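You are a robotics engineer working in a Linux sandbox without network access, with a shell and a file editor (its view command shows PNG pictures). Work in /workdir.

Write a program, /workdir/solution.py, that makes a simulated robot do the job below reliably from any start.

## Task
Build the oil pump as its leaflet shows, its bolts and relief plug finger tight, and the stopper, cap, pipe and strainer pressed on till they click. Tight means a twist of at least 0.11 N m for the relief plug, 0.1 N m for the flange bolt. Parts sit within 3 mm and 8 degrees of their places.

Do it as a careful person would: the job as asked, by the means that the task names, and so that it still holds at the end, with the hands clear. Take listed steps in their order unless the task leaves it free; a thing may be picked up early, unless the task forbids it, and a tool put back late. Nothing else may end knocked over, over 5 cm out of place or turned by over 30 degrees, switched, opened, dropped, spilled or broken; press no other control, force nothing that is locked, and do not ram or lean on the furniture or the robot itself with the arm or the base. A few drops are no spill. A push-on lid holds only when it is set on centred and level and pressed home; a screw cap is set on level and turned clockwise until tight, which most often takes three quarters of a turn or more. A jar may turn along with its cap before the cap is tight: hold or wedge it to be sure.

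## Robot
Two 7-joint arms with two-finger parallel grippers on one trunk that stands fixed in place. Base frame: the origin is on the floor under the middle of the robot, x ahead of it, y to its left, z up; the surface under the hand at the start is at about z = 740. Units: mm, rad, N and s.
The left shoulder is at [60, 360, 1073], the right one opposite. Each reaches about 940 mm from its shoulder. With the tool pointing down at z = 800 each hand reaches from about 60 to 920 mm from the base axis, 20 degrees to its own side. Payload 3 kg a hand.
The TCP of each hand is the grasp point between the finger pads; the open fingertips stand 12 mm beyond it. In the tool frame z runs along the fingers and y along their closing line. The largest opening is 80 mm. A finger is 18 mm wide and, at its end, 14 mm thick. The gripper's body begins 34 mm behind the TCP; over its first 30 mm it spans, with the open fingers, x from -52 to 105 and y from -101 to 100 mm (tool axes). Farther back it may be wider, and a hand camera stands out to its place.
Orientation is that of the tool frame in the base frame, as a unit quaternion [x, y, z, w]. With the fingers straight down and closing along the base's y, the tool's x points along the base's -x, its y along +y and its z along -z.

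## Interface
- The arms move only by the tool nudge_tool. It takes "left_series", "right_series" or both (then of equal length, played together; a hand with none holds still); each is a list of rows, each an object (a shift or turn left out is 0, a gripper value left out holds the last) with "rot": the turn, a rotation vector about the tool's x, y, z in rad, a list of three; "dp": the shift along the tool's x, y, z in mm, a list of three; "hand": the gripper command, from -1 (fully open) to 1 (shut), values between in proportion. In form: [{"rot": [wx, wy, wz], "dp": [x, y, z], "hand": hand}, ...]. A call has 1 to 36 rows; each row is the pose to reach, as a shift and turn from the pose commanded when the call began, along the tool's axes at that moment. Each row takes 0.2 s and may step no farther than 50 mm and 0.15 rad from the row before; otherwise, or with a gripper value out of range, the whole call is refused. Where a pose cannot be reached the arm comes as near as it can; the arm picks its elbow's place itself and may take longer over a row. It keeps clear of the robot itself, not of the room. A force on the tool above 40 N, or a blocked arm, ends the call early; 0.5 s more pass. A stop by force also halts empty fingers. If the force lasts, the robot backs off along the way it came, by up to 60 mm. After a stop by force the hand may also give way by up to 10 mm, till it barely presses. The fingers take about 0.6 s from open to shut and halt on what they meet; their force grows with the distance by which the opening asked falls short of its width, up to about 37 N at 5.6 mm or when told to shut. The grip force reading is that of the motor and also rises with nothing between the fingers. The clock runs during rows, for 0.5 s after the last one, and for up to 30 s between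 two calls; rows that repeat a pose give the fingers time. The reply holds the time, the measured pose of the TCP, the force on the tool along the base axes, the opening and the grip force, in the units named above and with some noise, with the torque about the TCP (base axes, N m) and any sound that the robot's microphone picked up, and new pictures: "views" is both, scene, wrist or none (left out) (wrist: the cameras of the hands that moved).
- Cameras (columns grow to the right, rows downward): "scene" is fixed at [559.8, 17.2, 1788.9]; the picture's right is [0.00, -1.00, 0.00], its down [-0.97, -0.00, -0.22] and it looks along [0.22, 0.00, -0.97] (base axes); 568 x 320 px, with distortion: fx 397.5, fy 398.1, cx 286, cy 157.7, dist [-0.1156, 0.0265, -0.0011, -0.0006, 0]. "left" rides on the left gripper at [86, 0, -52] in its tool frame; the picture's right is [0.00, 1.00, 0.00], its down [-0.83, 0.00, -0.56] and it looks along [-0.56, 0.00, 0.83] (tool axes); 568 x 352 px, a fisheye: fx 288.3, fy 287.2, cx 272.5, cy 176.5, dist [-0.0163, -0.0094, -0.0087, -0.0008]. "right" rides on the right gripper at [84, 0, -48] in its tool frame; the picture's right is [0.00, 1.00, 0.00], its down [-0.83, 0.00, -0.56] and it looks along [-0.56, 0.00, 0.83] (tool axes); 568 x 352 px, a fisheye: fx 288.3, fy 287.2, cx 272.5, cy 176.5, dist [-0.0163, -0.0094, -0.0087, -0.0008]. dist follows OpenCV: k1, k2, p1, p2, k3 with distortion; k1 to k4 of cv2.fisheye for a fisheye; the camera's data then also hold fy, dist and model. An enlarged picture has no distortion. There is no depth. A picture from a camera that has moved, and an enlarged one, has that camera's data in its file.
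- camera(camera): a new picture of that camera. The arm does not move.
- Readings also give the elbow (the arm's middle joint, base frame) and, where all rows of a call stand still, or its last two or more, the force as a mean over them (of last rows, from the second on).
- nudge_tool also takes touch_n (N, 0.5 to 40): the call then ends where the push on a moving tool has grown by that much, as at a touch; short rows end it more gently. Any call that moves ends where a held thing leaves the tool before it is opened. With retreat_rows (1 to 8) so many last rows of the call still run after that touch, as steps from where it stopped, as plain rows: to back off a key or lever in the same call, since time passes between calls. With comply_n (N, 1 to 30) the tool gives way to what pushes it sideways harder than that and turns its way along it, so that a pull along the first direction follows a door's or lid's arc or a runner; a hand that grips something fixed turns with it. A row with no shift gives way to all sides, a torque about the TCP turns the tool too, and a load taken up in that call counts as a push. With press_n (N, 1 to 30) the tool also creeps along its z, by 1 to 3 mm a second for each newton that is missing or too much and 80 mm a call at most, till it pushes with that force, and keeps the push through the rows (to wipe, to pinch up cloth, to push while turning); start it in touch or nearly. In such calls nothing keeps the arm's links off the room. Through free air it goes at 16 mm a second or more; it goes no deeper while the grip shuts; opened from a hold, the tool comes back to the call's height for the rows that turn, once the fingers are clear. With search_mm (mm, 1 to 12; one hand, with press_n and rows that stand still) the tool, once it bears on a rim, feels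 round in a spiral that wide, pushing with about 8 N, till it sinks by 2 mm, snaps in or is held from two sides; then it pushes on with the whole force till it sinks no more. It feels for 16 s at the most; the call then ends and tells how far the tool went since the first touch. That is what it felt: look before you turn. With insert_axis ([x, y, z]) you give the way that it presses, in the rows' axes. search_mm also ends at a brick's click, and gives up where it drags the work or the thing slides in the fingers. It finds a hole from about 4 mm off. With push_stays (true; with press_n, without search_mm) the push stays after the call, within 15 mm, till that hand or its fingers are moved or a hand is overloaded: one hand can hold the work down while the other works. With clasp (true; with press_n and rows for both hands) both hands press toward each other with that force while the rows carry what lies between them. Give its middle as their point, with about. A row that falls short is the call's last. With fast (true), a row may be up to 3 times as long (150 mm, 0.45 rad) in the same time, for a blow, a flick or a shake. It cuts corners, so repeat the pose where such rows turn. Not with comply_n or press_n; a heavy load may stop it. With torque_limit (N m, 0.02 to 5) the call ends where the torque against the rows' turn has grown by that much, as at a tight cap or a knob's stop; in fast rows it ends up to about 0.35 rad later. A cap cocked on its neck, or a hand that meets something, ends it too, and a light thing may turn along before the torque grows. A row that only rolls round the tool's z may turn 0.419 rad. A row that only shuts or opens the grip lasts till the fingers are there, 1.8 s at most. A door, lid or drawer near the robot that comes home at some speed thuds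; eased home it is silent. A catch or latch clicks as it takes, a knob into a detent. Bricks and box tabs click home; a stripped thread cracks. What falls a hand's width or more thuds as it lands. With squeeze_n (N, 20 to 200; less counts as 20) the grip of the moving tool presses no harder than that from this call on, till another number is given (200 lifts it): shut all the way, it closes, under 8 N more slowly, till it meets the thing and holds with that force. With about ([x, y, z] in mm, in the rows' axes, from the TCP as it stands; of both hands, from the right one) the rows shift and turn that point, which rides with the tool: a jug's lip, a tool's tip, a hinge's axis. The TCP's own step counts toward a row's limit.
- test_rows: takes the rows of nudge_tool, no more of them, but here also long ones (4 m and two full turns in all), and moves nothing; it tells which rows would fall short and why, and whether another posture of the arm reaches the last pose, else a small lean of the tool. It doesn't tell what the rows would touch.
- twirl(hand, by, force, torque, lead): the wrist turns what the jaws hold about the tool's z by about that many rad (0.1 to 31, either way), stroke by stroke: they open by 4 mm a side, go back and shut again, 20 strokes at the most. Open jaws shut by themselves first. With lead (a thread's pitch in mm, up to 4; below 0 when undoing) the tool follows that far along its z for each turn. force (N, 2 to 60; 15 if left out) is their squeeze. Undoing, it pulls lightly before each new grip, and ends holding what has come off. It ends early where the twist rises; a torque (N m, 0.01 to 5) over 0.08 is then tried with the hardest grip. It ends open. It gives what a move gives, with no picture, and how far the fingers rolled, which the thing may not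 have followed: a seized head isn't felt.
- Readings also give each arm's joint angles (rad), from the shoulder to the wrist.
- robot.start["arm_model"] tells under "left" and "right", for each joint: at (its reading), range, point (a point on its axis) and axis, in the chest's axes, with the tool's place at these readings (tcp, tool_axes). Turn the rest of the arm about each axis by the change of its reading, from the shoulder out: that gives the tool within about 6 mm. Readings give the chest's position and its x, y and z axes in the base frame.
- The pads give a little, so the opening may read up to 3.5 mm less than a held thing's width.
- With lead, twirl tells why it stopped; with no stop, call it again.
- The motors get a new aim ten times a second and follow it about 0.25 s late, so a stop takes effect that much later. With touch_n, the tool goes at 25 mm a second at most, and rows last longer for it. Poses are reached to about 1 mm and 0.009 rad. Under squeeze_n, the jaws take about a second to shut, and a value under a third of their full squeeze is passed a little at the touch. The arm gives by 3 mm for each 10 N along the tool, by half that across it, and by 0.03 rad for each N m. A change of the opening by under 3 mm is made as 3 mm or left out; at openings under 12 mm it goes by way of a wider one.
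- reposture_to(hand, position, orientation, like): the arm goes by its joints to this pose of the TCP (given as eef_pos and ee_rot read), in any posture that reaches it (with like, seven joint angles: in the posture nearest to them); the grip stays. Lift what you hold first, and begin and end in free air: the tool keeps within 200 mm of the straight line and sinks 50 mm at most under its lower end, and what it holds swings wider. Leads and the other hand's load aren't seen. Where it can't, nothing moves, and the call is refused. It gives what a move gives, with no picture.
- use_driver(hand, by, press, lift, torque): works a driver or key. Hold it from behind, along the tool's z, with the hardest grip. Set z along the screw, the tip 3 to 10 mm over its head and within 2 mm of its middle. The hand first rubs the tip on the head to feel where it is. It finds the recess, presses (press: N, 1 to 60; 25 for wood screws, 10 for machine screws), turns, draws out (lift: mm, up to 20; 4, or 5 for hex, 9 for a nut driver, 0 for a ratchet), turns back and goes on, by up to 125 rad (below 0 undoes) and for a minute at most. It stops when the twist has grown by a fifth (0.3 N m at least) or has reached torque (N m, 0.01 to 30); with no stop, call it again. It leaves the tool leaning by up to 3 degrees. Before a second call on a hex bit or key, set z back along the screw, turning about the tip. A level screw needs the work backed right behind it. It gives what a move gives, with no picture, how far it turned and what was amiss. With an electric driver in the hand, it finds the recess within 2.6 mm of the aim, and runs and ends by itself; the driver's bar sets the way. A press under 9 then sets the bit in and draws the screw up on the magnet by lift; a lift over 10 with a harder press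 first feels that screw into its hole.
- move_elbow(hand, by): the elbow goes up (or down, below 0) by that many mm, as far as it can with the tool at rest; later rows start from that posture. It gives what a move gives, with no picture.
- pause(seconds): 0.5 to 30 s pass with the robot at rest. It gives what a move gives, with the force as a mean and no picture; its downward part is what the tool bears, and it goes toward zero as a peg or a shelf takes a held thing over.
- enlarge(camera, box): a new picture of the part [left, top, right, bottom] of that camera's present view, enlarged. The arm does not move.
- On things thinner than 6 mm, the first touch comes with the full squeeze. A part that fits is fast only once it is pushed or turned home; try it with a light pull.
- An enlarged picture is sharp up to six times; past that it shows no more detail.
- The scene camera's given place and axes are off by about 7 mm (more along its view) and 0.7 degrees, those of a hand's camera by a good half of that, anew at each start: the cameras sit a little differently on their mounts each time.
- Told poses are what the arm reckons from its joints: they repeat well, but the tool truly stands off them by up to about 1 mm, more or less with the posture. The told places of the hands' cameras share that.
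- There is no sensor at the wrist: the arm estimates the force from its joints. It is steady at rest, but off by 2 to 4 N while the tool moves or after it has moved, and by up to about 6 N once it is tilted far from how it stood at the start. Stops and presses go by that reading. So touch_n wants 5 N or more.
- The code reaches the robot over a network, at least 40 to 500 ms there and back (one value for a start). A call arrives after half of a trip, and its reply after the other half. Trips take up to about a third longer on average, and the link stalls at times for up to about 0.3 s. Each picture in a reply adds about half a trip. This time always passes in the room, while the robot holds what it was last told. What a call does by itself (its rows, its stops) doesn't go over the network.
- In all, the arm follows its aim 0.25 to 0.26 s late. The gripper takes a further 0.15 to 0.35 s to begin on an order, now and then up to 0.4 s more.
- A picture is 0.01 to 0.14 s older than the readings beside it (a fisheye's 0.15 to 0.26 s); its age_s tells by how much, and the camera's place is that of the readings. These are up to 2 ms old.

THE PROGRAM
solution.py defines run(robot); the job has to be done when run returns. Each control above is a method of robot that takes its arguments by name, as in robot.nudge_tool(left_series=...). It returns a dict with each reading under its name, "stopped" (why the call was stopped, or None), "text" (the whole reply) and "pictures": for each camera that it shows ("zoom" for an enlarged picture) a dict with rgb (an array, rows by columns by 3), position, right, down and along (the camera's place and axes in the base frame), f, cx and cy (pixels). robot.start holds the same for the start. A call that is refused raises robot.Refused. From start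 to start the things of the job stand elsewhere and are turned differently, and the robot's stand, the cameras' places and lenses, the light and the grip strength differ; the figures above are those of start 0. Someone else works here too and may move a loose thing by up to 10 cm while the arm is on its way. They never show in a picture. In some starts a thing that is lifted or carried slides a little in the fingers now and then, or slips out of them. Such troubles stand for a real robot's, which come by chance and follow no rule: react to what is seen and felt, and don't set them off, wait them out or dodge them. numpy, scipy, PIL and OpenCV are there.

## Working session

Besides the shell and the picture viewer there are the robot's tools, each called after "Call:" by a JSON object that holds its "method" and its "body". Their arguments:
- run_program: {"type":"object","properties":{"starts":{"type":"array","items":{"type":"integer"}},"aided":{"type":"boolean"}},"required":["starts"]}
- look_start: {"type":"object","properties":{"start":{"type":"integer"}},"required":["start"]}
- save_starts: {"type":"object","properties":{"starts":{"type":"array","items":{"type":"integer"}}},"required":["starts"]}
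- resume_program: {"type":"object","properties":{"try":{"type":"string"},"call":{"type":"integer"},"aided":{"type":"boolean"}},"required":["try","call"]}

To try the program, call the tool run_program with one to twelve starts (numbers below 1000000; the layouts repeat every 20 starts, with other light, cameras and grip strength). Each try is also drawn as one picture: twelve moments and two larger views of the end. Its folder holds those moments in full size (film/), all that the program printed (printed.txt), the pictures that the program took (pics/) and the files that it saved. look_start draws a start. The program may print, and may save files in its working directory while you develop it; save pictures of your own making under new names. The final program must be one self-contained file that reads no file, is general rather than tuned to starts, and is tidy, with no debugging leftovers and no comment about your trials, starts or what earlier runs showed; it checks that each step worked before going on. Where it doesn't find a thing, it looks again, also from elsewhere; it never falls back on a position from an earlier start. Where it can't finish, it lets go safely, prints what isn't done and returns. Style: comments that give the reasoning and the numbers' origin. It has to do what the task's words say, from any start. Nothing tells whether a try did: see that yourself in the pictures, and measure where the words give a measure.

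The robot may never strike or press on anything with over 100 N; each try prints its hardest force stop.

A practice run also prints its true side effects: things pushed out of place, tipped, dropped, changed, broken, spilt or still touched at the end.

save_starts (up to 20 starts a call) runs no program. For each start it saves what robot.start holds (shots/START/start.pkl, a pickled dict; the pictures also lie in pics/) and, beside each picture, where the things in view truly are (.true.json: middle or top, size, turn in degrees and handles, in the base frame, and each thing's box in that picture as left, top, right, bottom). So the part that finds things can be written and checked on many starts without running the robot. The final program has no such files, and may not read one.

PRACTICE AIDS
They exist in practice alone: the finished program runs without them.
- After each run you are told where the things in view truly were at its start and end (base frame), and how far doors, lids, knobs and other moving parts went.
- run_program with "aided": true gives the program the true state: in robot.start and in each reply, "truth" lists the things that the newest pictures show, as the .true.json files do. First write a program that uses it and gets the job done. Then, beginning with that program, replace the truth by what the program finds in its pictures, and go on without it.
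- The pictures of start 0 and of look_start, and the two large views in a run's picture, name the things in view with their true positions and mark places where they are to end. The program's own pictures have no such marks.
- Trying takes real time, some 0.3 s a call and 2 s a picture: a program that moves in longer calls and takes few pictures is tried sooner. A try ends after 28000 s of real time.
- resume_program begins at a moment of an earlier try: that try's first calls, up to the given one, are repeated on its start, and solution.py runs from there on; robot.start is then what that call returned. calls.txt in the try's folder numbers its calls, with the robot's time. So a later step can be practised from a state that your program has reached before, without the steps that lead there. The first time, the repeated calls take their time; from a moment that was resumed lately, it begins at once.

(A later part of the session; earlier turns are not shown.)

```bash
cd /workdir && cat dev/src/a_head.py dev/src/b_shapes.py dev/src/c_vision.py
```

```text
"""Builds the gear oil pump in the leaflet's order.

All lengths are in mm, angles in degrees, forces in N.  The kit's dimensions
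were measured on enlarged pictures; where things stand is always taken from
the hand cameras, which are first calibrated on the pump body.
"""
from dataclasses import dataclass, field

import cv2
import numpy as np
from scipy.optimize import least_squares
from scipy.spatial.transform import Rotation

UP = np.array([0.0, 0.0, 1.0])


class Trouble(Exception):
    """A step went wrong; the message says how."""


def vec(*values):
    return np.array(values, float)


def unit(v):
    return v / np.maximum(np.linalg.norm(v, axis=-1, keepdims=True), 1e-9)


def about_z(deg):
    return Rotation.from_euler("z", deg, degrees=True).as_matrix()


def wrap(deg, period=360.0):
    return (deg + period / 2) % period - period / 2


@dataclass
class Pose:
    """Where a thing is: the middle of its top, and its axes."""
    at: np.ndarray
    axes: np.ndarray = field(default_factory=lambda: np.eye(3))

    def of(self, points):
        return np.asarray(points, float) @ self.axes.T + self.at

    def local(self, points):
        return (np.asarray(points, float) - self.at) @ self.axes

    def moved(self, step):
        """Shifted by step[:3] and turned by step[3:] (rad) in base axes."""
        return Pose(self.at + step[:3], Rotation.from_rotvec(step[3:]).as_matrix() @ self.axes)

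    @property
    def yaw(self):
        return np.degrees(np.arctan2(self.axes[1, 0], self.axes[0, 0]))

    @property
    def lean(self):
        return np.degrees(np.arccos(np.clip(self.axes[2, 2], -1, 1)))


# ------------------------------------------------------------------ shapes
# A shape is a set of edge points with their directions, in a frame whose
# origin is the middle of the thing's top.

def ring(radius, z, centre=(0, 0)):
    a = np.linspace(0, 2 * np.pi, int(np.clip(5 * radius, 24, 60)), endpoint=False)
    c, s = np.cos(a), np.sin(a)
    return np.column_stack([centre[0] + radius * c, centre[1] + radius * s, z + 0 * a, -s, c, 0 * a])


def line(a, b, spacing=1.5):
    a, b = np.asarray(a, float), np.asarray(b, float)
    n = max(1, int(np.linalg.norm(b - a) / spacing))
    share = (np.arange(n)[:, None] + 0.5) / n
    return np.hstack([a + share * (b - a), np.tile(unit(b - a), (n, 1))])


def loop(corners, z, spacing=1.5):
    pts = [(x, y, z) for x, y in corners]
    return np.vstack([line(a, b, spacing) for a, b in zip(pts, pts[1:] + pts[:1])])


def toothed(count, half_tooth):
    """Outline with one tooth towards -y; half_tooth is (radius, half width), root first."""
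    tooth = [(-w, -r) for r, w in half_tooth] + [(w, -r) for r, w in half_tooth[::-1]]
    return np.vstack([np.array(tooth) @ about_z(360 * k / count)[:2, :2].T for k in range(count)])


def hexagon(across_flats):
    """Flats towards +y and -y."""
    a = np.radians(np.arange(0, 360, 60))
    return across_flats / np.sqrt(3) * np.column_stack([np.cos(a), np.sin(a)])


class Turned:
    """A round part: (radius, z) corners from the top down, with an optional
    bore (rim radius, radius), a prism (outline, top z, bottom z) and the outline of its crown."""

    def __init__(self, profile, colour, bore=None, prism=None, period=None, crown=None):
        self.profile = np.array(profile, float)
        self.colour, self.bore, self.prism, self.period = colour, bore, prism, period
        self.length = -self.profile[-1, 1]
        self.radius = self.profile[:, 0].max()
        edges = [ring(r, z) for r, z in profile if not (prism and prism[2] <= z <= prism[1] + 1)]
        if crown is not None:
            edges.append(loop(crown, 0))
        self.face_z, self.face_radius = 0.0, self.profile[:2, 0].max()
        self.face = [ring(self.profile[0, 0], 0), ring(self.face_radius, 0)]
        if bore:
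            edges += [ring(bore[0], 0), ring(bore[1], bore[1] - bore[0])]
        if prism:
            outline, top, bottom = prism
            reach = np.linalg.norm(outline, axis=1)
            self.radius = max(self.radius, reach.max())
            edges += [loop(outline, top), loop(outline, bottom, 3)]
            edges += [line((*p, top), (*p, bottom), 4) for p in outline[reach > reach.max() - 0.1]]
            self.face_z, self.face_radius, self.face = top, reach.min(), [loop(outline, 0)]
            rim = loop(outline, 0, 0.2)
            self.rim = np.arctan2(rim[:, 1], rim[:, 0]), np.hypot(rim[:, 0], rim[:, 1])
        if bore:
            self.face.append(ring(bore[1], 0))
        self.face = np.vstack(self.face)
        self.fixed = np.vstack(edges)
        self.patch = np.vstack([ring(r, 0) for r in np.linspace(
            bore[0] + 0.5 if bore else 2, max(self.face_radius - 1.5, bore[0] + 0.5 if bore else 2), 3)])[:, :3]

    def holds(self, p):
        """Whether points lie more than 0.15 mm inside the material."""
        r, z = np.hypot(p[..., 0], p[..., 1]) + 0.15, p[..., 2]
        inside = (r < np.interp(-z, -self.profile[:, 1], self.profile[:, 0])) & (z < -0.15) & (z > 0.15 - self.length)
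        if self.prism:
            rim = np.interp(np.arctan2(p[..., 1], p[..., 0]), *self.rim, period=2 * np.pi)
            inside |= (r < rim) & (z < self.prism[1] - 0.15) & (z > self.prism[2] + 0.15)
        if self.bore:
            inside &= r - 0.3 > np.maximum(self.bore[1], self.bore[0] + z)
        return inside

    def edges(self, eye):
        """The corners and the flanks' outlines that can be seen from eye."""
        found = [self.fixed]
        for (r, z0), (r1, z1) in zip(self.profile, self.profile[1:]):
            if r == r1 and z0 - z1 > 2 and np.hypot(*eye[:2]) > r:
                side = np.arccos(r / np.hypot(*eye[:2]))
                for a in np.arctan2(eye[1], eye[0]) + vec(-side, side):
                    x, y = r * np.cos(a), r * np.sin(a)
                    found.append(line((x, y, z0), (x, y, z1), max(0.8, (z0 - z1) / 20)))
        e = np.vstack(found)
        sight = e[:, None, :3] + unit(eye - e[:, :3])[:, None] * np.geomspace(0.5, 70, 22)[:, None]
        return e[~self.holds(sight).any(1)]


class Plate:
    """The body's top, the gasket or the cover: one outline, different holes."""
    period, radius = 180, 66
    _quarter = [(33, 59.5), (38, 57), (41.4, 51.5), (51.4, 4)]
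    _half = _quarter + [(x, -y) for x, y in _quarter[::-1]]
    outline = _half + [(-x, y) for x, y in _half[::-1]]

    def __init__(self, colour, length, holes, face_z=0.0, hole_drop=0.0, lobes=0.0, raised=()):
        self.colour, self.length, self.face_z = colour, length, face_z
        flat = [loop(self.outline, face_z, 3)] + [ring(r, face_z - hole_drop, c) for c, r in holes]
        self.fixed = np.vstack(flat + list(raised))
        for y in (-GEAR_OFFSET, GEAR_OFFSET) if lobes else ():
            lobe = ring(lobes, face_z, (0, y))
            flat.append(lobe[lobe[:, 1] * y > 0])
        self.face = np.vstack(flat)
        if not hole_drop:
            self.fixed = np.vstack([self.face] + list(raised))
        self.patch = np.array([(x, y, 0) for x in (-35, -28, 28, 35) for y in (-36, -28, -20, 20, 28, 36)], float)

    def edges(self, eye):
        return self.fixed


# The pump's frame: origin in the middle of the body's top, y from the relief
# tower towards the long gear, x towards the outlet.
GEAR_OFFSET = 18
BOLT_HOLES = [(-30, 48), (30, -48), (30, 48), (-30, -48)]     # crosswise, as a flange is tightened
DOWEL_HOLES = [(0, -51), (0, 51)]
OUTLET, INLET, TOWER = (38, 0), (-38, 0), (0, -96)
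TABLE_Z = 740                                                 # given with the job
MAT, TRAY, RAILS, TOWER_TOP = -50, -36, -42, 20.5               # levels in the pump's frame


def plate_holes(bolt, dowel, port=None):
    return ([(c, bolt) for c in BOLT_HOLES] + [(c, dowel) for c in DOWEL_HOLES]
            + [(c, port) for c in (OUTLET, INLET) if port])


GEAR_TEETH = toothed(9, [(12.6, 1.7), (17.8, 2.3), (21.4, 0.8)])
BOSS = [(12 * np.cos(a), 12 * np.sin(a) + np.sign(np.sin(a)) * GEAR_OFFSET)
        for a in np.radians(np.r_[0.1:180:22.47, 180.1:360:22.47])]
BODY = Plate("pale", 40, plate_holes(4.2, 4.1, 7.95), hole_drop=0.5, lobes=22.7)
TOWER_SHAPE = Turned([(13.4, 0), (14, -0.6), (14, -14)], "pale", bore=(8.4, 7.2))
GASKET = Plate("cyan", 2, plate_holes(4.7, 4.3, 7.9), lobes=22)
COVER = Plate("pale", 26, plate_holes(4.5, 4.2), face_z=-14,
              raised=[loop(BOSS, 0), ring(6.3, 0, (0, GEAR_OFFSET)), ring(5.9, -11, OUTLET), ring(7.9, -11, INLET)])
COVER.period = 360
LONG_GEAR = Turned([(5, 0), (6, -1), (6, -91), (5, -92)], "pale", prism=(GEAR_TEETH, -60, -82), period=40)
SHORT_GEAR = Turned([(5, 0), (6, -1), (6, -51), (5, -52)], "pale", prism=(GEAR_TEETH, -20, -42), period=40)
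DOWEL = Turned([(3, 0), (4, -1), (4, -20), (3, -21)], "dark")
PLUNGER = Turned([(5.9, 0), (7, -1.1), (7, -21), (6, -22)], "yellow")
SPRING = Turned([(5.6, 0), (6.1, -0.7), (6.1, -22.3), (5.6, -23)], "green", bore=(4.4, 4.2))
PLUG = Turned([(8.8, 0), (8.8, -11), (11.5, -12), (11.5, -14), (7, -14.1), (7, -20)], "yellow",
              prism=(hexagon(19), -0.6, -11), period=60, crown=hexagon(17.8))
BOLT = Turned([(5.9, 0), (5.9, -8.8), (8.5, -9.4), (8.5, -11), (4, -11.1), (4, -36)], "yellow",
              prism=(hexagon(13), -0.6, -8.8), period=60, crown=hexagon(11.8))
STOPPER = Turned([(7.9, 0), (9, -1.1), (9, -12), (5.8, -12.1), (5.8, -19)], "red")
COLLAR = Turned([(10.4, 0), (11, -0.6), (11, -10)], "yellow", bore=(7.2, 6.2))
SPROCKET = Turned([(18, 0), (18, -11)], "dark", bore=(7.1, 6.2),
                  prism=(toothed(18, [(18.2, 1.8), (21.7, 0.7)]), 0, -11), period=20)
CAP = Turned([(9, 0), (10, -1), (10, -3), (10, -14)], "yellow")
PIPE = Turned([(6.6, 0), (7.7, -1.1), (7.7, -57), (10.5, -57.1), (10.5, -59.5), (7.7, -59.6), (7.7, -68)],
              "pale", bore=(5.3, 5.2))
STRAINER = Turned([(21.4, 0), (22.4, -1), (22.4, -8), (22.4, -11), (11, -11.1), (11, -23)], "pale")


# ------------------------------------------------------------------ vision

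def ramp(value, low, high):
    return np.clip((value - low) / (high - low), 0, 1)


def colour_share(rgb, colour):
    """How well pixels (0 to 255) pass for one of the kit's colours, 0 to 1."""
    hue, sat, val = np.moveaxis(cv2.cvtColor(np.float32(rgb) / 255, cv2.COLOR_RGB2HSV), -1, 0)
    if colour == "pale":
        return ramp(sat, 0.38, 0.25) * ramp(val, 0.15, 0.3)
    if colour == "dark":
        return ramp(val, 0.65, 0.4) * ramp(sat * val, 0.2, 0.12)
    middle, width = {"red": (0, 18), "yellow": (46, 20), "green": (135, 30), "cyan": (190, 18)}[colour]
    return ramp(abs(wrap(hue - middle)), width + 10, width) * ramp(sat, 0.18, 0.32)


class View:
    """One picture; fix corrects the told camera (shift, then turn, in its own axes)."""

    def __init__(self, picture, fix):
        self.picture = picture
        u, _, vt = np.linalg.svd(np.column_stack([picture[k] for k in ("right", "down", "along")]))
        self.told = Pose(np.array(picture["position"], float), u @ vt)
        self.rgb = np.float32(picture["rgb"])
        self.soft = cv2.GaussianBlur(self.rgb, (0, 0), 0.8)
        self.correct(fix)

    def correct(self, fix):
        self.camera = Pose(self.told.of(fix[:3]), self.told.axes @ Rotation.from_rotvec(fix[3:]).as_matrix())
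        return self

    def pixels(self, points):
        return lens(self.picture, self.camera.local(points))

    def shows(self, px, margin=1):
        return ((px > margin) & (px < np.array(self.rgb.shape[1::-1]) - 1 - margin)).all(-1)

    def sample(self, px, image=None):
        px = np.float32(px)
        return cv2.remap(self.soft if image is None else image, px[..., 0], px[..., 1],
                         cv2.INTER_LINEAR, borderMode=cv2.BORDER_REPLICATE)

    def per_mm(self, point):
        return self.picture["f"] / np.linalg.norm(point - self.camera.at)

    def plan(self, corner, size, z):
        """The picture laid onto a level plane: one pixel a mm, rows along x."""
        x, y = np.meshgrid(corner[0] + np.arange(size[0]), corner[1] + np.arange(size[1]), indexing="ij")
        px = self.pixels(np.stack([x, y, np.full(x.shape, z)], -1))
        blur = 0.35 * self.per_mm(vec(x.mean(), y.mean(), z))
        return self.sample(px, cv2.GaussianBlur(self.rgb, (0, 0), blur)), self.shows(px)

    def seek_edges(self, edges, reach):
        """Looks across each edge point (base frame) for the nearest strong change of colour.
        Gives where it lies, the direction of the search and whether there is one."""
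        px = self.pixels(edges[:, :3])
        if not len(px):
            return px, px, np.zeros(0, bool)
        along = unit(self.pixels(edges[:, :3] + 0.1 * edges[:, 3:]) - px)
        across = along[:, ::-1] * (-1, 1)
        steps = np.arange(-reach - 1, reach + 1.1, 0.5)
        track = px[:, None] + steps[:, None] * across[:, None]
        strips = [self.sample(track + k * along[:, None]) for k in (-1, 0, 1)]
        mean = sum(strips) / 3
        slope = np.linalg.norm(mean[:, 2:] - mean[:, :-2], axis=2)
        sideways = np.linalg.norm(strips[2] - strips[0], axis=2)[:, 2:-2] / 2
        a, b, c, steps = slope[:, :-2], slope[:, 1:-1], slope[:, 2:], steps[2:-2]
        # An edge is a peak of the slope, above the grain, that runs within 30 degrees of the model's.
        peak = (b >= a) & (b >= c) & (b > 4) & (sideways < 0.6 * b)
        row, k = np.arange(len(px)), np.argmax(peak * b * np.exp(-1.5 * (steps / reach) ** 2), 1)
        a, b, c = a[row, k], b[row, k], c[row, k]
        offset = steps[k] + 0.25 * (a - c) / np.minimum(a - 2 * b + c, -1e-3)
        found = peak[row, k] & self.shows(px, reach)
        return px + (offset * found)[:, None] * across, across, found


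def lens(picture, local):
    """Pixels of points in the camera's axes, for a fisheye or an enlarged picture."""
    if picture.get("model") == "fisheye":
        r = np.maximum(np.hypot(local[..., 0], local[..., 1]), 1e-6)
        angle = np.minimum(np.arctan2(r, local[..., 2]), 1.3)
        scale = angle * np.polyval([*picture["dist"][3::-1], 1], angle ** 2) / r
    else:
        scale = 1 / np.maximum(local[..., 2], 1)
    focal = vec(picture["f"], picture.get("fy", picture["f"]))
    return local[..., :2] * scale[..., None] * focal + (picture["cx"], picture["cy"])


def scan(view, shape, middle, half, tops, yaws, count=1):
    """Slides the outline of the shape's main face, standing upright with its top at one of
    the heights tops, over a square.  Gives the best places as (score, pose)."""
    pad = int(shape.radius) + 4
    corner, size = np.round(middle[:2]) - half - pad, [2 * (half + pad) + 1] * 2
    stencils = []
    for yaw in yaws:
        turn, stencil = about_z(yaw)[:2, :2], np.zeros((2 * pad + 1, 2 * pad + 1, 3), np.float32)
        d = shape.face[:, 3:5] @ turn.T
        doubled = np.column_stack([d[:, 1] ** 2 - d[:, 0] ** 2, -2 * d[:, 0] * d[:, 1], 0 * d[:, 0]])
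        np.add.at(stencil, tuple(np.round(shape.face[:, :2] @ turn.T + pad).astype(int).T), doubled / len(d))
        np.add.at(stencil, tuple(np.round(shape.patch[:, :2] @ turn.T + pad).astype(int).T),
                  vec(0, 0, 0.4 / len(shape.patch)))
        stencils.append(stencil)
    scores = []
    for top in tops:
        plan, seen = view.plan(corner, size, top + shape.face_z)
        gx, gy = np.gradient(plan, axis=(0, 1))
        xx, yy, xy = (cv2.GaussianBlur(g.sum(2), (0, 0), 0.7) for g in (gx * gx, gy * gy, gx * gy))
        # Edge directions as doubled angles, so that light on dark counts like dark on light.
        layers = np.dstack([(xx - yy) / (xx + yy + 150), 2 * xy / (xx + yy + 150), colour_share(plan, shape.colour)])
        layers = np.float32(layers * seen[..., None])
        scores += [cv2.matchTemplate(layers, s, cv2.TM_CCORR) for s in stencils]
    best, which = np.max(scores, 0), np.argmax(scores, 0)
    places = []
    for _ in range(count):
        i, j = np.unravel_index(np.argmax(best), best.shape)
        top, yaw = divmod(which[i, j], len(yaws))
        places.append((best[i, j], Pose(vec(*(corner + pad + (i, j)), tops[top]), about_z(yaws[yaw]))))
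        cv2.circle(best, (int(j), int(i)), max(8, int(shape.radius)), -1, -1)
    return places


def visible(view, shape, pose, floor):
    """The shape's edges in the base frame, without those sunk below floor."""
    e = shape.edges(pose.local(view.camera.at))
    e = np.hstack([pose.of(e[:, :3]), e[:, 3:] @ pose.axes.T])
    return e[e[:, 2] > floor - 0.3]


def fit(views, shape, pose, free, floor=-np.inf, reaches=(2.0, 1.2, 0.7, 0.4)):
    """Moves the shape onto the edges of the pictures.  free lists the coordinates that may
    change (0 to 2 shifts, 3 to 5 turns); reaches are the search widths in mm.
    Gives the pose and the share of the shape's edges that the pictures bear out."""
    basis = np.diag([1, 1, 1, *[1 / shape.radius] * 3])[list(free)]
    for reach in reaches:
        pairs = []
        for view in views:
            e = visible(view, shape, pose, floor)
            seen, across, found = view.seek_edges(e, max(1.5, reach * view.per_mm(pose.at)))
            pairs.append((view, pose.local(e[found, :3]), seen[found], across[found]))

        def misses(x):
            now = pose.moved(x @ basis)
            return np.concatenate([((v.pixels(now.of(p)) - seen) * across).sum(1) / v.per_mm(pose.at)
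                                   for v, p, seen, across in pairs] + [0.05 * x])
        pose = pose.moved(least_squares(misses, np.zeros(len(basis)), loss="cauchy", f_scale=reach / 3,
                                        max_nfev=12).x @ basis)
    return pose, support(views, shape, pose, floor)


def support(views, shape, pose, floor=-np.inf):
    """Share of the edges that lie within 0.3 mm (0.7 pixels at least) of one in the pictures."""
    hits = []
    for view in views:
        e = visible(view, shape, pose, floor)
        near = max(0.7, 0.3 * view.per_mm(pose.at))
        seen, _, found = view.seek_edges(e, near + 1)
        hits.append(found & (np.linalg.norm(seen - view.pixels(e[:, :3]), axis=1) < near))
    hits = np.concatenate(hits)
    return hits.mean() if len(hits) else 0.0
```

```bash
cd /workdir && cat dev/src/d_arm.py dev/src/e_calib.py
```

```text
# ------------------------------------------------------------------ arms

def attitude(yaw, tilt):
    """Tool axes: fingers down, the camera looking towards yaw, then the fingertips swung
    that way by tilt.  The pads stay vertical, so upright parts can be held at any tilt."""
    return about_z(yaw) @ Rotation.from_euler("y", -tilt, degrees=True).as_matrix() @ np.diag([-1.0, 1, -1])


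FINGERTIP = 12          # beyond the TCP
FINGER_HALF_WIDTH = 9


def hand_boxes(gap):
    """The hand as boxes (low corner, high corner) in tool axes, for y >= 0."""
    g = gap / 2
    return np.array([
        [(-9, g, -8), (9, g + 14, 12)],                 # finger
        [(-10.5, g + 4, -20), (10.5, g + 21, -8)],      # its crank
        [(-10.5, g + 10, -34), (10.5, g + 26, -20)],
        [(-18, 0, -100), (18, 101, -34)],               # body
        [(-52, 0, -100), (-18, 18, -44)],               # box on its back
        [(62, 0, -90), (118, 17, -28)],                 # camera, at the lowest that it is mounted
    ], float)


def clearance(at, yaw, tilt, gap, points):
    """The least distance between the hand and some points."""
    p = Pose(at, attitude(yaw, tilt)).local(points)
    p[:, 1] = abs(p[:, 1])
    boxes = hand_boxes(gap)
    outside = np.maximum(boxes[:, 0] - p[:, None], p[:, None] - boxes[:, 1])
    return np.min(np.linalg.norm(np.maximum(outside, 0), axis=2) + np.minimum(outside.max(2), 0), initial=99)


class Arm:
    def __init__(self, robot, side):
        self.robot, self.side, self.yaw = robot, side, 0.0
        self.outward = 1 if side == "left" else -1
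        self.read(robot.start)
        self.wide = robot.start["pictures"][side]
        told = View(self.wide, np.zeros(6)).told
        self.mount = Pose(self.tool.local(told.at), self.tool.axes.T @ told.axes)
        self.fix, self.settled = np.zeros(6), True
        self.pump = None        # the pump's pose as this arm's camera and joints measure it
        model = robot.start["arm_model"][side]
        shoulder, elbow, wrist, last = np.array(model["point"])[[1, 3, 5, 6]]
        self.shoulder = shoulder + robot.start["chest position"]
        self.stretch = np.linalg.norm(elbow - shoulder) + np.linalg.norm(wrist - elbow)
        self.wrist_aside = np.linalg.norm(np.cross(wrist - last, model["axis"][6]))
        self.wrist_back = abs((wrist - model["tcp"]) @ model["axis"][6])

    def read(self, reply):
        get = lambda name: reply[f"{self.side}_{name}"]
        self.tool = Pose(np.array(get("eef_pos"), float), Rotation.from_quat(get("ee_rot")).as_matrix())
        self.gap, self.force, self.torque = get("finger_gap"), np.array(get("wrist_force")), np.array(get("torque"))
        axes = self.tool.axes
        self.yaw += wrap(np.degrees(np.arctan2(-axes[0, 1], axes[1, 1])) - self.yaw)
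        self.tilt = np.degrees(np.arctan2(axes[:, 2] @ about_z(self.yaw)[:, 0], -axes[2, 2]))
        self.reply = reply
        return reply

    @property
    def at(self):
        return self.tool.at.copy()

    def bearing(self, point):
        return np.degrees(np.arctan2(*(point - self.shoulder)[1::-1]))

    def spare_reach(self, at, yaw, tilt):
        """How far the arm is from being stretched; negative where the wrist can't turn so far."""
        if not -105 < self.outward * (self.bearing(at) - yaw) < 190:      # the last joint's range, less 15 degrees
            return -1.0
        along = attitude(yaw, tilt)[:, 2]
        v = at - self.wrist_back * along - self.shoulder
        return self.stretch - np.hypot(np.linalg.norm(np.cross(v, along)) - self.wrist_aside, v @ along)

    def row(self, at, axes, **more):
        turn = Rotation.from_matrix(self.tool.axes.T @ axes).as_rotvec()
        return dict(dp=self.tool.local(at).tolist(), rot=turn.tolist(), **more)

    def send(self, rows, **options):
        self.settled = False
        return self.read(self.robot.nudge_tool(**{f"{self.side}_series": rows}, **options))

    def move(self, at=None, yaw=None, tilt=None, gap=None, step=40, wait=0, **options):
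        """A straight move at step mm a row.  Gives why it was stopped, or None."""
        now = lambda: np.r_[self.tool.at, self.yaw, self.tilt]
        goal = np.r_[self.at if at is None else at, self.yaw if yaw is None else yaw,
                     self.tilt if tilt is None else tilt]
        grip = {} if gap is None else dict(hand=float(np.clip(1 - gap / 40, -1, 1)))
        while True:
            start = now()
            way = goal - start
            askew = Rotation.from_matrix(attitude(*start[3:]).T @ self.tool.axes)
            n = int(max(np.linalg.norm(way[:3]) / step, (np.hypot(*way[3:]) + np.degrees(askew.magnitude())) / 8.3)) + 1
            # Long turns take several calls: a rotation vector is ambiguous near half a turn.
            sent = min(n, 36 - wait if abs(way[3]) < 150 else 18)
            shares = [min(k, sent) / n for k in range(1, sent + wait + 1)]
            reply = self.send([self.row(start[:3] + s * way[:3], attitude(*(start + s * way)[3:])
                                        @ (askew ** (1 - s)).as_matrix(), **grip) for s in shares], **options)
            if reply["stopped"] or sent == n or "out of reach" in reply["text"]:
                return reply["stopped"]

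    def go(self, at=None, yaw=None, tilt=None, **options):
        """A move through free air that has to arrive."""
        goal = self.at if at is None else np.array(at, float)
        for _ in range(2):
            stopped = self.move(goal, yaw, tilt, **options)
            if not stopped and np.linalg.norm(self.at - goal) < 6:
                return
        raise Trouble(f"the {self.side} hand didn't get to {np.round(goal)}: {stopped or 'out of reach'}")

    def trim(self, at, yaw, tilt, tolerance=0.45):
        """Small corrections until the tool stands within the tolerance.  Friction in the joints
        leaves it some 0.3 mm off its aim at random, so only part of each error is taken up."""
        for attempt in range(4):
            miss = at - self.at
            turn = Rotation.from_matrix(self.tool.axes.T @ attitude(yaw, tilt)).as_rotvec()
            if np.hypot(*miss[:2]) < tolerance and abs(miss[2]) < 1 and np.linalg.norm(turn) < 0.01:
                return
            gain = 0.9 if np.linalg.norm(miss) > 1.5 else 0.6
            self.send([dict(dp=(gain * miss @ self.tool.axes).tolist(), rot=(0.6 * turn).tolist())])
            tolerance += 0.08

    def grip(self, gap, **options):
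        row = dict(hand=float(np.clip(1 - gap / 40, -1, 1)))
        self.send([row, row], **options)

    def settle(self):
        """The arm follows its aim 0.25 s late and a picture is up to 0.26 s older than its
        camera's told place, so the half second at the end of a move isn't enough."""
        if not self.settled:
            self.read(self.robot.pause(seconds=0.5))
        self.settled = True

    def look(self):
        self.settle()
        return View(self.robot.camera(camera=self.side)["pictures"][self.side], self.fix)

    def zoom(self, point, half):
        """An enlarged picture of what lies within half (mm) of point."""
        self.settle()
        camera = Pose(self.tool.of(self.mount.of(self.fix[:3])),
                      self.tool.axes @ self.mount.axes @ Rotation.from_rotvec(self.fix[3:]).as_matrix())
        local = camera.local(point)
        size = np.array(self.wide["rgb"].shape[1::-1])
        reach = np.clip(self.wide["f"] * half / np.linalg.norm(local), 30, 170)
        middle = np.clip(lens(self.wide, local), reach, size - reach)
        box = [int(v) for v in (*(middle - reach), *(middle + reach))]
        return View(self.robot.enlarge(camera=self.side, box=box)["pictures"]["zoom"], self.fix)


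# ------------------------------------------------------------------ calibration

def find_body(arm):
    """Searches the table for the body's top.  The camera may sit 15 mm off along its view,
    which makes the top seem that much higher or lower."""
    tops = TABLE_Z + 62 + np.arange(-24, 25, 8)
    for x, y in ((650, 100), (650, 250), (600, 0), (480, 200)):
        arm.go(vec(x, y * arm.outward, 1020), 0, 0)
        view = arm.look()
        places = scan(view, BODY, vec(x + 60, y * arm.outward - 50 * arm.outward), 220, tops,
                      np.arange(-90, 90, 4.0), 3)
        share, pose = max(((s, p) for p, s in (fit([view], BODY, p, (0, 1, 2, 5), reaches=(3, 2, 1.5))
                                              for _, p in places)), key=lambda f: f[0])
        if share > 0.75:
            return pose
    raise Trouble("the pump body isn't in sight")


def calibrate(arm, rough):
    """Finds the camera's true mounting and the pump's pose together, from pictures of the
    body's top with the hand turned (for the offset across the tool) and tilted (along it)."""
    bearing = arm.bearing(rough.at)
    near = rough.at - about_z(bearing)[:, 0] * max(20, np.hypot(*(rough.at - arm.shoulder)[:2]) - 780)
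    sightings, pose = [], rough
    for turn, tilt, ahead in ((0, 0, 0), (-75, 0, 0), (0, 25, 60), (0, -15, -30), (75, 0, 0), (150, 0, 0)):
        yaw = bearing - arm.outward * turn
        arm.go(near + about_z(bearing)[:, 0] * ahead + UP * (90 + tilt), yaw, tilt, wait=1)
        view = arm.zoom(pose.at, 82)
        (_, pose), = scan(view, BODY, rough.at, 30, rough.at[2] + np.arange(-39, 40, 3), rough.yaw + vec(-2, 0, 2))
        seen, share = fit([view], BODY, pose, range(6), reaches=(2.5, 1.5, 1, 0.7))
        if share > 0.55:
            edges = visible(view, BODY, seen, -np.inf)
            px, across, found = view.seek_edges(edges, 3)
            sightings.append((view, seen.local(edges[found, :3]), px[found], across[found]))
        pose = rough
    if len(sightings) < 5:
        raise Trouble(f"the {arm.side} camera doesn't show the pump body clearly")

    def misses(x):
        pump = Pose(x[6:9], about_z(x[9]))
        return np.concatenate([((v.correct(x[:6]).pixels(pump.of(p)) - px) * across).sum(1)
                               for v, p, px, across in sightings])
    x = np.r_[arm.fix, rough.at, rough.yaw]
    for loss in ("soft_l1", "cauchy"):
        result = least_squares(misses, x, loss=loss, x_scale=[1, 1, 1, 0.01, 0.01, 0.01, 1, 1, 1, 1])
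        x = result.x
    if np.median(abs(result.fun)) > 1:
        raise Trouble(f"the {arm.side} camera's pictures of the pump body disagree")
    arm.fix, arm.pump = x[:6], Pose(x[6:9], about_z(x[9]))
    # The top is the same both ways round: the relief tower tells the ends apart.
    view = arm.look()
    ends = [Pose(arm.pump.at, about_z(x[9] + turn)) for turn in (0, 180)]
    arm.pump = max(ends, key=lambda end: support([view], TOWER_SHAPE, Pose(end.of((*TOWER, TOWER_TOP)))))
    DEBUG("calib", arm.side, arm.fix[:3], np.degrees(arm.fix[3:]), arm.pump.at, arm.pump.yaw, len(sightings), np.median(abs(result.fun)))
```

```bash
cd /workdir && cat dev/x_lib.py dev/x_run.py dev/dbg.py dev/build.sh dev/pics.py
```

```text
@dataclass
class Part:
    name: str
    shape: object
    side: str
    floor: float
    height: float
    width: float
    bite: float
    seat: tuple
    mouth: float
    home: tuple

PARTS = [
    Part("short", SHORT_GEAR, "left", TRAY, 42, 12, 17, (0, -18, 20), 0, (835, 318)),
    Part("long", LONG_GEAR, "left", TRAY, 82, 12, 22, (0, 18, 60), 0, (835, 240)),
    Part("dowel1", DOWEL, "left", TRAY, 15, 8, 8, (0, -51, 11.5), 0, (775, 344)),
    Part("dowel2", DOWEL, "left", TRAY, 15, 8, 8, (0, 51, 11.5), 0, (720, 344)),
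    Part("plunger", PLUNGER, "left", TRAY, 16, 14, 8, (0, -96, 30), 20.5, (775, 240)),
    Part("spring", SPRING, "left", TRAY, 17, 12, 8, (0, -96, 30), 20.5, (775, 292)),
    Part("plug", PLUG, "left", TRAY, 14, 19, 9.5, (0, -96, 34.5), 20.5, (775, 395)),
    Part("gasket", GASKET, "right", MAT, 10, 38, 5, (0, 0, 2), 60, (695, -168)),
    Part("cover", COVER, "right", MAT, 26, 60, 11, (0, 0, 28), 60, (835, -168)),
    Part("bolt1", BOLT, "left", TRAY, 25, 13, 7.5, (-30, 48, 25), 14, (720, 240)),
    Part("bolt2", BOLT, "left", TRAY, 25, 13, 7.5, (30, -48, 25), 14, (720, 292)),
    Part("bolt3", BOLT, "left", TRAY, 25, 13, 7.5, (30, 48, 25), 14, (668, 240)),
    Part("bolt4", BOLT, "left", TRAY, 25, 13, 7.5, (-30, -48, 25), 14, (668, 292)),
    Part("stopper", STOPPER, "left", TRAY, 12, 18, 9, (38, 0, 29), 17, (720, 395)),
    Part("collar", COLLAR, "right", MAT, 10, 22, 8, (0, 18, 38), 60, (850, -272)),
    Part("sprocket", SPROCKET, "right", MAT, 11, 43, 9, (0, 18, 49), 60, (780, -295)),
    Part("cap", CAP, "right", MAT, 14, 20, 11, (0, 18, 63), 60, (850, -326)),
    Part("pipe", PIPE, "left", TRAY, 61, 15.4, 20, (-38, 0, 76), 17, (835, 395)),
    Part("strainer", STRAINER, "right", MAT, 23, 45, 11, (-38, 0, 90), 76, (690, -295)),
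]
P = {p.name: p for p in PARTS}

def skin(shape, pose):
    if isinstance(shape, Plate):
        pts = np.vstack([shape.fixed[:, :3], np.column_stack([shape.patch[:, :2], np.full(len(shape.patch), shape.face_z)])])
    else:
        r, z = shape.profile.T
        pts = np.vstack([shape.fixed[:, :3]] + [ring(np.interp(-d, -z, r), d)[::2, :3] for d in np.arange(0, z[-1], -6)])
    return pose.of(pts)

def drop(tilt):
    return FINGERTIP * np.cos(np.radians(tilt)) + FINGER_HALF_WIDTH * abs(np.sin(np.radians(tilt)))

def cost(arm, at, yaw, tilt, gap, points):
    spare = arm.spare_reach(at, yaw, tilt)
    if spare < 12:
        return np.inf
    room = clearance(at, yaw, tilt, gap, points)
    return (np.inf if room < 1 else 0) + 0.5 * abs(tilt) - 3 * min(room, 10) - 0.4 * min(spare, 35) + 0.04 * abs(yaw - arm.bearing(at))

def near(points, at):
    return points[(np.hypot(*(points - at)[:, :2].T) < 130) & (points[:, 2] > at[2] - 25)]

def plan(arm, part, pose, seat, points, yaws=None):
    best = (np.inf,)
    period = part.shape.period
    for tilt in (0, 5, 10, 14, 18, 22):
        up = UP * (drop(tilt) - part.bite)
        picks = np.arange(-180, 181, 10.) if yaws is None else yaws
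        a = np.array([cost(arm, pose.at + up, y, tilt, part.width + 10, near(points, pose.at)) for y in picks])
        turns = np.arange(-180, 181, 10.) if period in (None, 60) else seat.yaw - pose.yaw + np.arange(-360, 361, period)
        for i in np.argsort(a)[:6]:
            for t in turns:
                c = a[i] + 0.03 * abs(t) + cost(arm, seat.at + up, picks[i] + t, tilt, part.width + 6, near(points, seat.at))
                if c < best[0]: best = (c, picks[i], picks[i] + t, tilt)
    return best

def truth(arm, word):
    return [(t["centre"], t["foot_top_z"], t["tilt"], t["yaw"]) for t in arm.reply.get("truth", []) if word in t["name"]] if isinstance(arm.reply.get("truth"), list) else arm.reply.get("truth")

def world(arm, done, skip):
    pts = [skin(TOWER_SHAPE, Pose(arm.pump.of((*TOWER, TOWER_TOP)))), skin(BODY, arm.pump)]
    for p in PARTS:
        if p.name == skip or (p.name in ("plunger", "spring") and p.name in done): continue
        pts.append(skin(p.shape, Pose(arm.pump.of(p.seat), arm.pump.axes) if p.name in done else Pose(vec(*p.home, arm.pump.at[2] + p.floor + p.height))))
    return np.vstack(pts)

def travel(arm, at, yaw, tilt, level, **k):
    if arm.at[2] < level - 1: arm.go(vec(*arm.at[:2], level))
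    arm.go(vec(*at[:2], max(level, at[2])), yaw, tilt, **k)
    if at[2] < level - 1: arm.go(at, step=25)

def locate(views, part, rough, floor, free):
    return max((fit(views, part.shape, rough.moved(vec(*(dx * unit(rough.at - views[0].camera.at)[:2]), 0, 0, 0, 0)), free + ((5,) if part.shape.period else ()), floor) for dx in (-3, 0, 3)), key=lambda f: f[1])

def word(part):
    return dict(short="short", long="long").get(part.name, part.name.rstrip("1234"))

def true_near(arm, part, pose):
    c = pose.of((0, 0, -part.shape.length / 2))
    t = [t for t in arm.robot.truth() if word(part) in t["name"]]
    if not t: return None
    t = min(t, key=lambda t: np.linalg.norm(t["centre"] - c))
    return ("true-", (t["centre"] - c).round(1).tolist(), t["tilt"], t["yaw"])

def pick(arm, part, done, yaws=None, offset=(0, 0, 0), fixed=None):
    rough = Pose(vec(*part.home, arm.pump.at[2] + part.floor + part.height))
    seat = Pose(arm.pump.of(part.seat), arm.pump.axes)
    floor = arm.pump.at[2] + part.floor
    pts = world(arm, done, part.name)
    if yaws is None and part.shape.period == 60: yaws = np.arange(-180, 181, 60.)
    c, y0, y1, tilt = fixed or plan(arm, part, Pose(rough.at + offset), Pose(seat.at + offset, seat.axes), pts, yaws)
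    DEBUG(part.name, "plan", c, y0, y1, tilt)
    up = UP * (drop(tilt) - part.bite) + offset
    if arm.at[2] < 880: arm.go(vec(*arm.at[:2], 885))
    arm.go(vec(*(rough.at + up)[:2], 890), y0, tilt, gap=max(part.width + 10, 45) if part.shape.radius < 60 else 80)
    v1 = arm.zoom(rough.at - UP * 5, part.shape.radius + 18)
    p1, s1 = locate([v1], part, rough, floor, (0, 1))
    if s1 < 0.45:
        t = true_near(arm, part, rough); DEBUG("  MOVED?", s1, t)
        arm.look(); t = true_near(arm, part, rough); DEBUG("  MOVED?", s1, t)
        rough = Pose(rough.at + (*t[1][:2], 0), about_z(t[3] + 90))
        arm.go(vec(*(rough.at + up)[:2], 890), y0, tilt)
        v1 = arm.zoom(rough.at - UP * 5, part.shape.radius + 18)
        p1, s1 = locate([v1], part, rough, floor, (0, 1))
    if part.shape.period: y0 += p1.yaw; y1 += p1.yaw * (part.shape.period == 60)
    up = UP * (drop(tilt) - part.bite) + p1.axes @ offset
    arm.go(p1.at + up + UP * (part.bite + 6), y0, tilt, gap=part.width + 10, step=25)
    v2 = arm.zoom(p1.at - UP * 5, part.shape.radius + 18)
    p2, s2 = locate([v2], part, p1, floor, (0, 1))
    p3, s3 = fit([v1, v2], part.shape, p1, (0, 1, 2) + ((5,) if part.shape.period else ()), floor)
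    DEBUG("  seen", p1.at - rough.at, s1, p2.at - rough.at, s2, p3.at - rough.at, p3.yaw, s3, true_near(arm, part, p1))
    pose = p3 if abs(p3.at[2] - p1.at[2]) < 1.6 and part.name != 'spring' else p1
    st = arm.move(pose.at + up, y0, tilt, step=5, touch_n=8)
    arm.trim(pose.at + up, y0, tilt, 0.8)
    arm.grip(0, squeeze_n=20 if part.name in ("gasket", "spring") else 200)
    held = Pose(arm.tool.local(pose.at), arm.tool.axes.T @ pose.axes)
    held.at[1] = (attitude(y0, tilt).T @ (pose.axes @ -np.array(offset)))[1]
    DEBUG("  grip", st, arm.at - pose.at - up, arm.gap, arm.reply[arm.side + "_grip_force"], arm.force)
    st = arm.move(arm.at + UP * 25, step=10)
    DEBUG("  lifted", st, arm.gap, arm.force, tail(arm))
    check(arm, part)
    in_hand(arm, part, held)
    return held, y1, tilt

def in_hand(arm, part, held):
    pose = Pose(arm.tool.of(held.at), arm.tool.axes @ held.axes)
    view = arm.zoom(pose.at - UP * min(part.shape.length, 50) / 2, max(part.shape.radius, min(part.shape.length, 50) / 2) + 12)
    p, s = fit([view], part.shape, pose, (0, 1) + ((5,) if part.shape.period else ()))
    DEBUG("  in hand", (p.at - pose.at) @ about_z(arm.yaw), wrap(p.yaw - pose.yaw), s, arm.gap, true_near(arm, part, pose))

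class Dropped(Exception): pass

def check(arm, part):
    if arm.gap < part.width - 4 or "left the tool" in arm.reply["text"]:
        DEBUG("  DROPPED", part.name, arm.at, arm.gap, tail(arm))
        arm.grip(80); at = arm.at
        arm.go(vec(at[0] + 20, at[1], 920), arm.bearing(at), 5)
        arm.look()
        DEBUG("  DROPPED truth", [(t["centre"], t["tilt"], t["yaw"]) for t in arm.robot.truth() if word(part) in t["name"]])
        raise Dropped

def above(arm, part, held, yaw, tilt, pts):
    seat = arm.pump.of(part.seat)
    tcp = seat - attitude(yaw, tilt) @ held.at
    hover = tcp + UP * (arm.pump.at[2] + part.mouth + part.shape.length + 4 - seat[2])
    start, y0 = arm.at, arm.yaw
    for level in np.arange(max(hover[2], start[2]), 1000, 6):
        ok = True
        for s in np.linspace(0, 1, 25):
            at = vec(*(start + s * (hover - start))[:2], level); y = y0 + s * (yaw - y0)
            top = at + attitude(y, tilt) @ held.at
            under = pts[np.hypot(*(pts - top)[:, :2].T) < part.shape.radius + 8]
            if clearance(at, y, tilt, part.width, near(pts, at)) < 7 or (under[:, 2] > top[2] - part.shape.length - 8).any(): ok = False; break
        if ok: break
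    DEBUG("  level", level, start[2], hover[2])
    for goal, y in ((vec(*start[:2], level), y0), (vec(*hover[:2], level), yaw), (hover, yaw)):
        if np.linalg.norm(goal - arm.at) > 3:
            st = arm.move(goal, y, tilt, step=25)
            if st: DEBUG("  carry", st)
            check(arm, part)
    arm.trim(hover, yaw, tilt)
    check(arm, part)
    in_hand(arm, part, held)
    return tcp

def push(arm, part, pts):
    seat = arm.pump.of(part.seat)
    p = height(arm, part)
    top = vec(*seat[:2], p.at[2])
    c, yaw, tilt = min((cost(arm, seat + UP * 12, y, t, 0, near(pts, seat)) + 1.0 * t + 0.03 * abs(y - arm.yaw), y, t) for y in np.arange(-180, 180, 10.) for t in (0, 3, 6, 9, 12, 15))
    along = attitude(yaw, tilt)[:, 2]
    arm.go(top - along * 12 + UP * 14, yaw, tilt, gap=0, wait=2)
    st = arm.move(top - along * 12 - UP * 3, step=4, touch_n=6)
    tip = lambda: arm.pump.local(arm.at + along * 12) - part.seat
    DEBUG("  push", yaw, tilt, st, tip(), arm.force, arm.gap)
    for f in (15, 30):
        press(arm, f, 4); DEBUG("  push", f, tip(), arm.force, tail(arm))
        if "click" in tail(arm): break
    else:
        if part.shape is not DOWEL:
            st = arm.move(arm.at - UP * 20, step=2); DEBUG("  push hard", st, tip(), arm.force, tail(arm))
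    arm.move(vec(*arm.at[:2], top[2] + 35), step=10, gap=40)
    height(arm, part)

def top_z(arm, held):
    return arm.tool.of(held.at)[2] - arm.pump.at[2]

def lower(arm, part, held, tcp, yaw, tilt, extra=1.0, touch=6):
    st = arm.move(tcp - UP * extra, yaw, tilt, step=3, touch_n=touch)
    DEBUG("  lowered", st, "top", top_z(arm, held), "off", (arm.at - tcp)[:2], arm.force, arm.gap, tail(arm) if not st else "")

def leave(arm, part):
    arm.grip(part.width + 7)
    st = arm.move(arm.at + UP * 30, step=10, wait=1)
    DEBUG("  left", st, arm.force)
    height(arm, part)

def stroke(arm, tcp, y0, y1, tilt, limit=0.2):
    t0 = arm.torque[2]
    st = arm.move(vec(*tcp[:2], arm.at[2]), y1, tilt, torque_limit=limit)
    DEBUG("   stroke", st, "yaw", arm.yaw, "z", arm.at[2] - tcp[2], "F", arm.force, "T", arm.torque, t0, arm.gap)
    return st


def tail(arm):
    return arm.reply["text"].split("chest axes")[1].partition("\n")[2].strip()[:400]

def press(arm, force, rows=8, **k):
    arm.send([{}] * rows, press_n=force, insert_axis=(-arm.tool.axes[2]).tolist(), **k)

def height(arm, part, half=30):
    pose = Pose(arm.pump.of(part.seat), arm.pump.axes)
    v = arm.zoom(pose.at, max(half, part.shape.radius + 12))
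    yaws = np.arange(0, part.shape.period, 10.) if part.shape.period == 60 else [0]
    p, s = max((fit([v], part.shape, Pose(pose.at + UP * dz, about_z(y)), (2, 5) if part.shape.period else (2,), arm.pump.at[2] + min(part.mouth, part.seat[2] - 8)) for dz in (-2, 0, 2, 4, 6, 8) for y in yaws), key=lambda f: f[1])
    t = [(t["centre"], t["foot_top_z"], t["tilt"], t["yaw"]) for t in arm.robot.truth() if word(part) in t["name"] and np.hypot(*(t["centre"] - pose.at)[:2]) < 15]
    DEBUG("  height", part.name, arm.pump.local(p.at)[2], "yaw", wrap(p.yaw, 60), s, t)
    return p

def twirl(arm, **k):
    arm.read(arm.robot.twirl(hand=arm.side, **k)); arm.settled = False
    DEBUG("  twirl", k, arm.at, arm.yaw, arm.tilt, arm.gap, arm.force, arm.torque, arm.reply["clock"], tail(arm))

def park(arm):
    if arm.at[2] < 900: arm.go(vec(*arm.at[:2], 905))
    arm.go(vec(620, 300 * arm.outward, 960), 0, 0)

def run_in(arm, part, pitch, lean):
    seat = arm.pump.of(part.seat)
    yaw = arm.bearing(seat)
    along = attitude(yaw, lean)[:, 2]
    travel(arm, seat + UP * 40, yaw, lean, 890, gap=part.width + 12)
    for k in range(3):
        p = height(arm, part)
        top = vec(*seat[:2], p.at[2])
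        arm.move(top - UP * part.bite / 2 - along * (12 - part.bite / 2 + 1.0 * (lean > 0)), yaw, lean, step=8, gap=part.width + 12, touch_n=8)
        arm.trim(top - UP * part.bite / 2 - along * (12 - part.bite / 2 + 1.0 * (lean > 0)), yaw, lean)
        DEBUG("  start", arm.at, arm.reply["clock"])
        twirl(arm, by=31, force=15, torque=0.2, lead=pitch)
        said = tail(arm)
        arm.move(arm.at + UP * 20, step=10)
        arm.go(seat + UP * 40, yaw, lean)
        if "tight" in said or "twist" in said: break
    height(arm, part)

def one(L, R, n, done):
    part = P[n]; arm = L if part.side == "left" else R; other = R if arm is L else L
    if abs(other.at[1]) < 280 or other.at[0] > 650: park(other)
    if n == "gasket": held, yaw, tilt = pick(arm, part, done, offset=vec(-32.35, 0, 0), fixed=(0, 90, 90, 12))
    elif n == "cover": held, yaw, tilt = pick(arm, part, done, fixed=(0, 0, 0, 15))
    else: held, yaw, tilt = pick(arm, part, done)
    if n in ("gasket", "cover"): yaw += arm.pump.yaw
    pts = world(arm, done, n)
    tcp = above(arm, part, held, yaw, tilt, pts)
    lower(arm, part, held, tcp, yaw, tilt, extra=-4.5 if n == "gasket" else 1.0, touch=8)
    if n[:-1] == "dowel" or n in ("stopper", "cap", "pipe", "strainer"):
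        press(arm, 12, 4); DEBUG("  press", 12, top_z(arm, held), (arm.at - tcp)[:2], arm.force, tail(arm))
        arm.grip(part.width + 8); arm.move(arm.at + UP * (part.bite + 12), step=10)
        push(arm, part, pts)
        return
    if n in ("cover", "collar", "sprocket", "short", "long", "plunger", "spring") and top_z(arm, held) > part.seat[2] + 1:
        lower(arm, part, held, tcp, yaw, tilt, touch=14)
    if n == "plug" or n[:-1] == "bolt":
        stroke(arm, tcp, yaw, yaw - 45, tilt, 0.5)
    leave(arm, part)

def run(robot):
    robot = Spy(robot)
    L, R = Arm(robot, "left"), Arm(robot, "right")
    R.go(vec(600, -330, 1000), 0, 0)
    calibrate(L, Pose(vec(780, 50, 802)))
    park(L)
    calibrate(R, L.pump)
    park(R)
    save_state("calib", L, R)
    done = []
    for part in PARTS:
        try:
            one(L, R, part.name, done)
        except Dropped:
            pass
        except Exception as e:
            import traceback; DEBUG("FAILED", part.name, traceback.format_exc()[-600:])
            for a in (L, R):
                a.grip(60); park(a)
        done.append(part.name)
        save_state(part.name, L, R)
    park(L); park(R)

# ---- development only
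import pickle, time, os
np.set_printoptions(precision=2, suppress=True, linewidth=200)
_out = open("out.txt", "w") if os.path.exists("solution.py") and os.getcwd() != "/workdir" else None
_calls = [0]; _t0 = time.time()
def DEBUG(*a):
    print(f"[{_calls[0]} {time.time()-_t0:.0f}s]", *[round(float(x), 2) if isinstance(x, (float, np.floating)) else x[:18] + "~" + x[x.find(":") + 1:][:28] if isinstance(x, str) and x.startswith("stopped") else x for x in a], file=_out, flush=True)
class Spy:
    def __init__(self, robot):
        self.r = robot; self.start = robot.start; self.Refused = robot.Refused; self.log = open("texts.txt", "w")
        self.last = None
    def truth(self):
        t = self.last
        return (t.get("things", []) if isinstance(t, dict) else t) or []
    def __getattr__(self, name):
        def call(**k):
            r = getattr(self.r, name)(**k); _calls[0] += 1; self.last = r.get("truth", self.last)
            self.log.write(f"=== {_calls[0]} {name} { {a: (len(b) if a.endswith('series') else b) for a, b in k.items()} }\n{r['text']}\n"); self.log.flush()
            return r
        return call
def save_state(name, *things):
    arms = [t for t in things if isinstance(t, Arm)]
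    r = arms[0].robot
    for a in arms: a.robot = None
    pickle.dump((_calls[0], [dict(t.__dict__, mount=(t.mount.at, t.mount.axes), tool=None, pump=t.pump and (t.pump.at, t.pump.axes)) for t in arms]), open(f"state_{name}.pkl", "wb"))
    for a in arms: a.robot = r
    DEBUG("state", name)
def load_state(robot, path):
    _calls[0], ds = pickle.load(open(path, "rb")); arms = []
    for d in ds:
        a = Arm.__new__(Arm); a.__dict__.update(d); a.settled = False; a.robot = robot; a.mount = Pose(*d["mount"]); a.pump = d["pump"] and Pose(*d["pump"]); a.read(robot.start); arms.append(a)
    return arms
#!/bin/bash
# usage: build.sh [extra dev files]
cd /workdir; cat dev/src/*.py dev/dbg.py "$@" > solution.py; cat dev/src/*.py dev/dbg.py > dev/sol.py; python3 -c "import ast;ast.parse(open('solution.py').read())"
# usage: pics.py RUN cols scale call...   (montage of the pictures taken at/just before these calls; a-b = all between)
import sys,glob,os,re
from PIL import Image, ImageDraw
def table(run):
    run=glob.glob(f'/workdir/runs/{run}*')[0] if not os.path.isdir(run) else run
    calls=[int(l.split()[1]) for l in open(run+'/texts.txt') if re.match(r'=== \d+ (enlarge|camera)',l)]
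    files=[f for f in sorted(glob.glob(run+'/pics/*.png'),key=lambda f:int(os.path.basename(f).split('_')[0])) if not os.path.basename(f).startswith('000')]
    return dict(zip(calls,files[-len(calls):]))
if __name__=='__main__':
    T=table(sys.argv[1]); cols=int(sys.argv[2]); sc=float(sys.argv[3]); sel=[]
    for a in sys.argv[4:]:
        if '-' in a: lo,hi=map(int,a.split('-')); sel+=[c for c in T if lo<=c<=hi]
        else: sel.append(max(c for c in T if c<=int(a)))
    w=int(568*sc); W=Image.new('RGB',(w*min(cols,len(sel)),w*((len(sel)+cols-1)//cols)))
    for k,c in enumerate(sel):
        i=Image.open(T[c]).convert('RGB'); i=i.resize((int(i.width*sc),int(i.height*sc)),Image.LANCZOS)
        ImageDraw.Draw(i).text((3,3),str(c),fill=(255,0,255)); W.paste(i,(w*(k%cols),w*(k//cols)))
    W.save('/workdir/m0.png')
```

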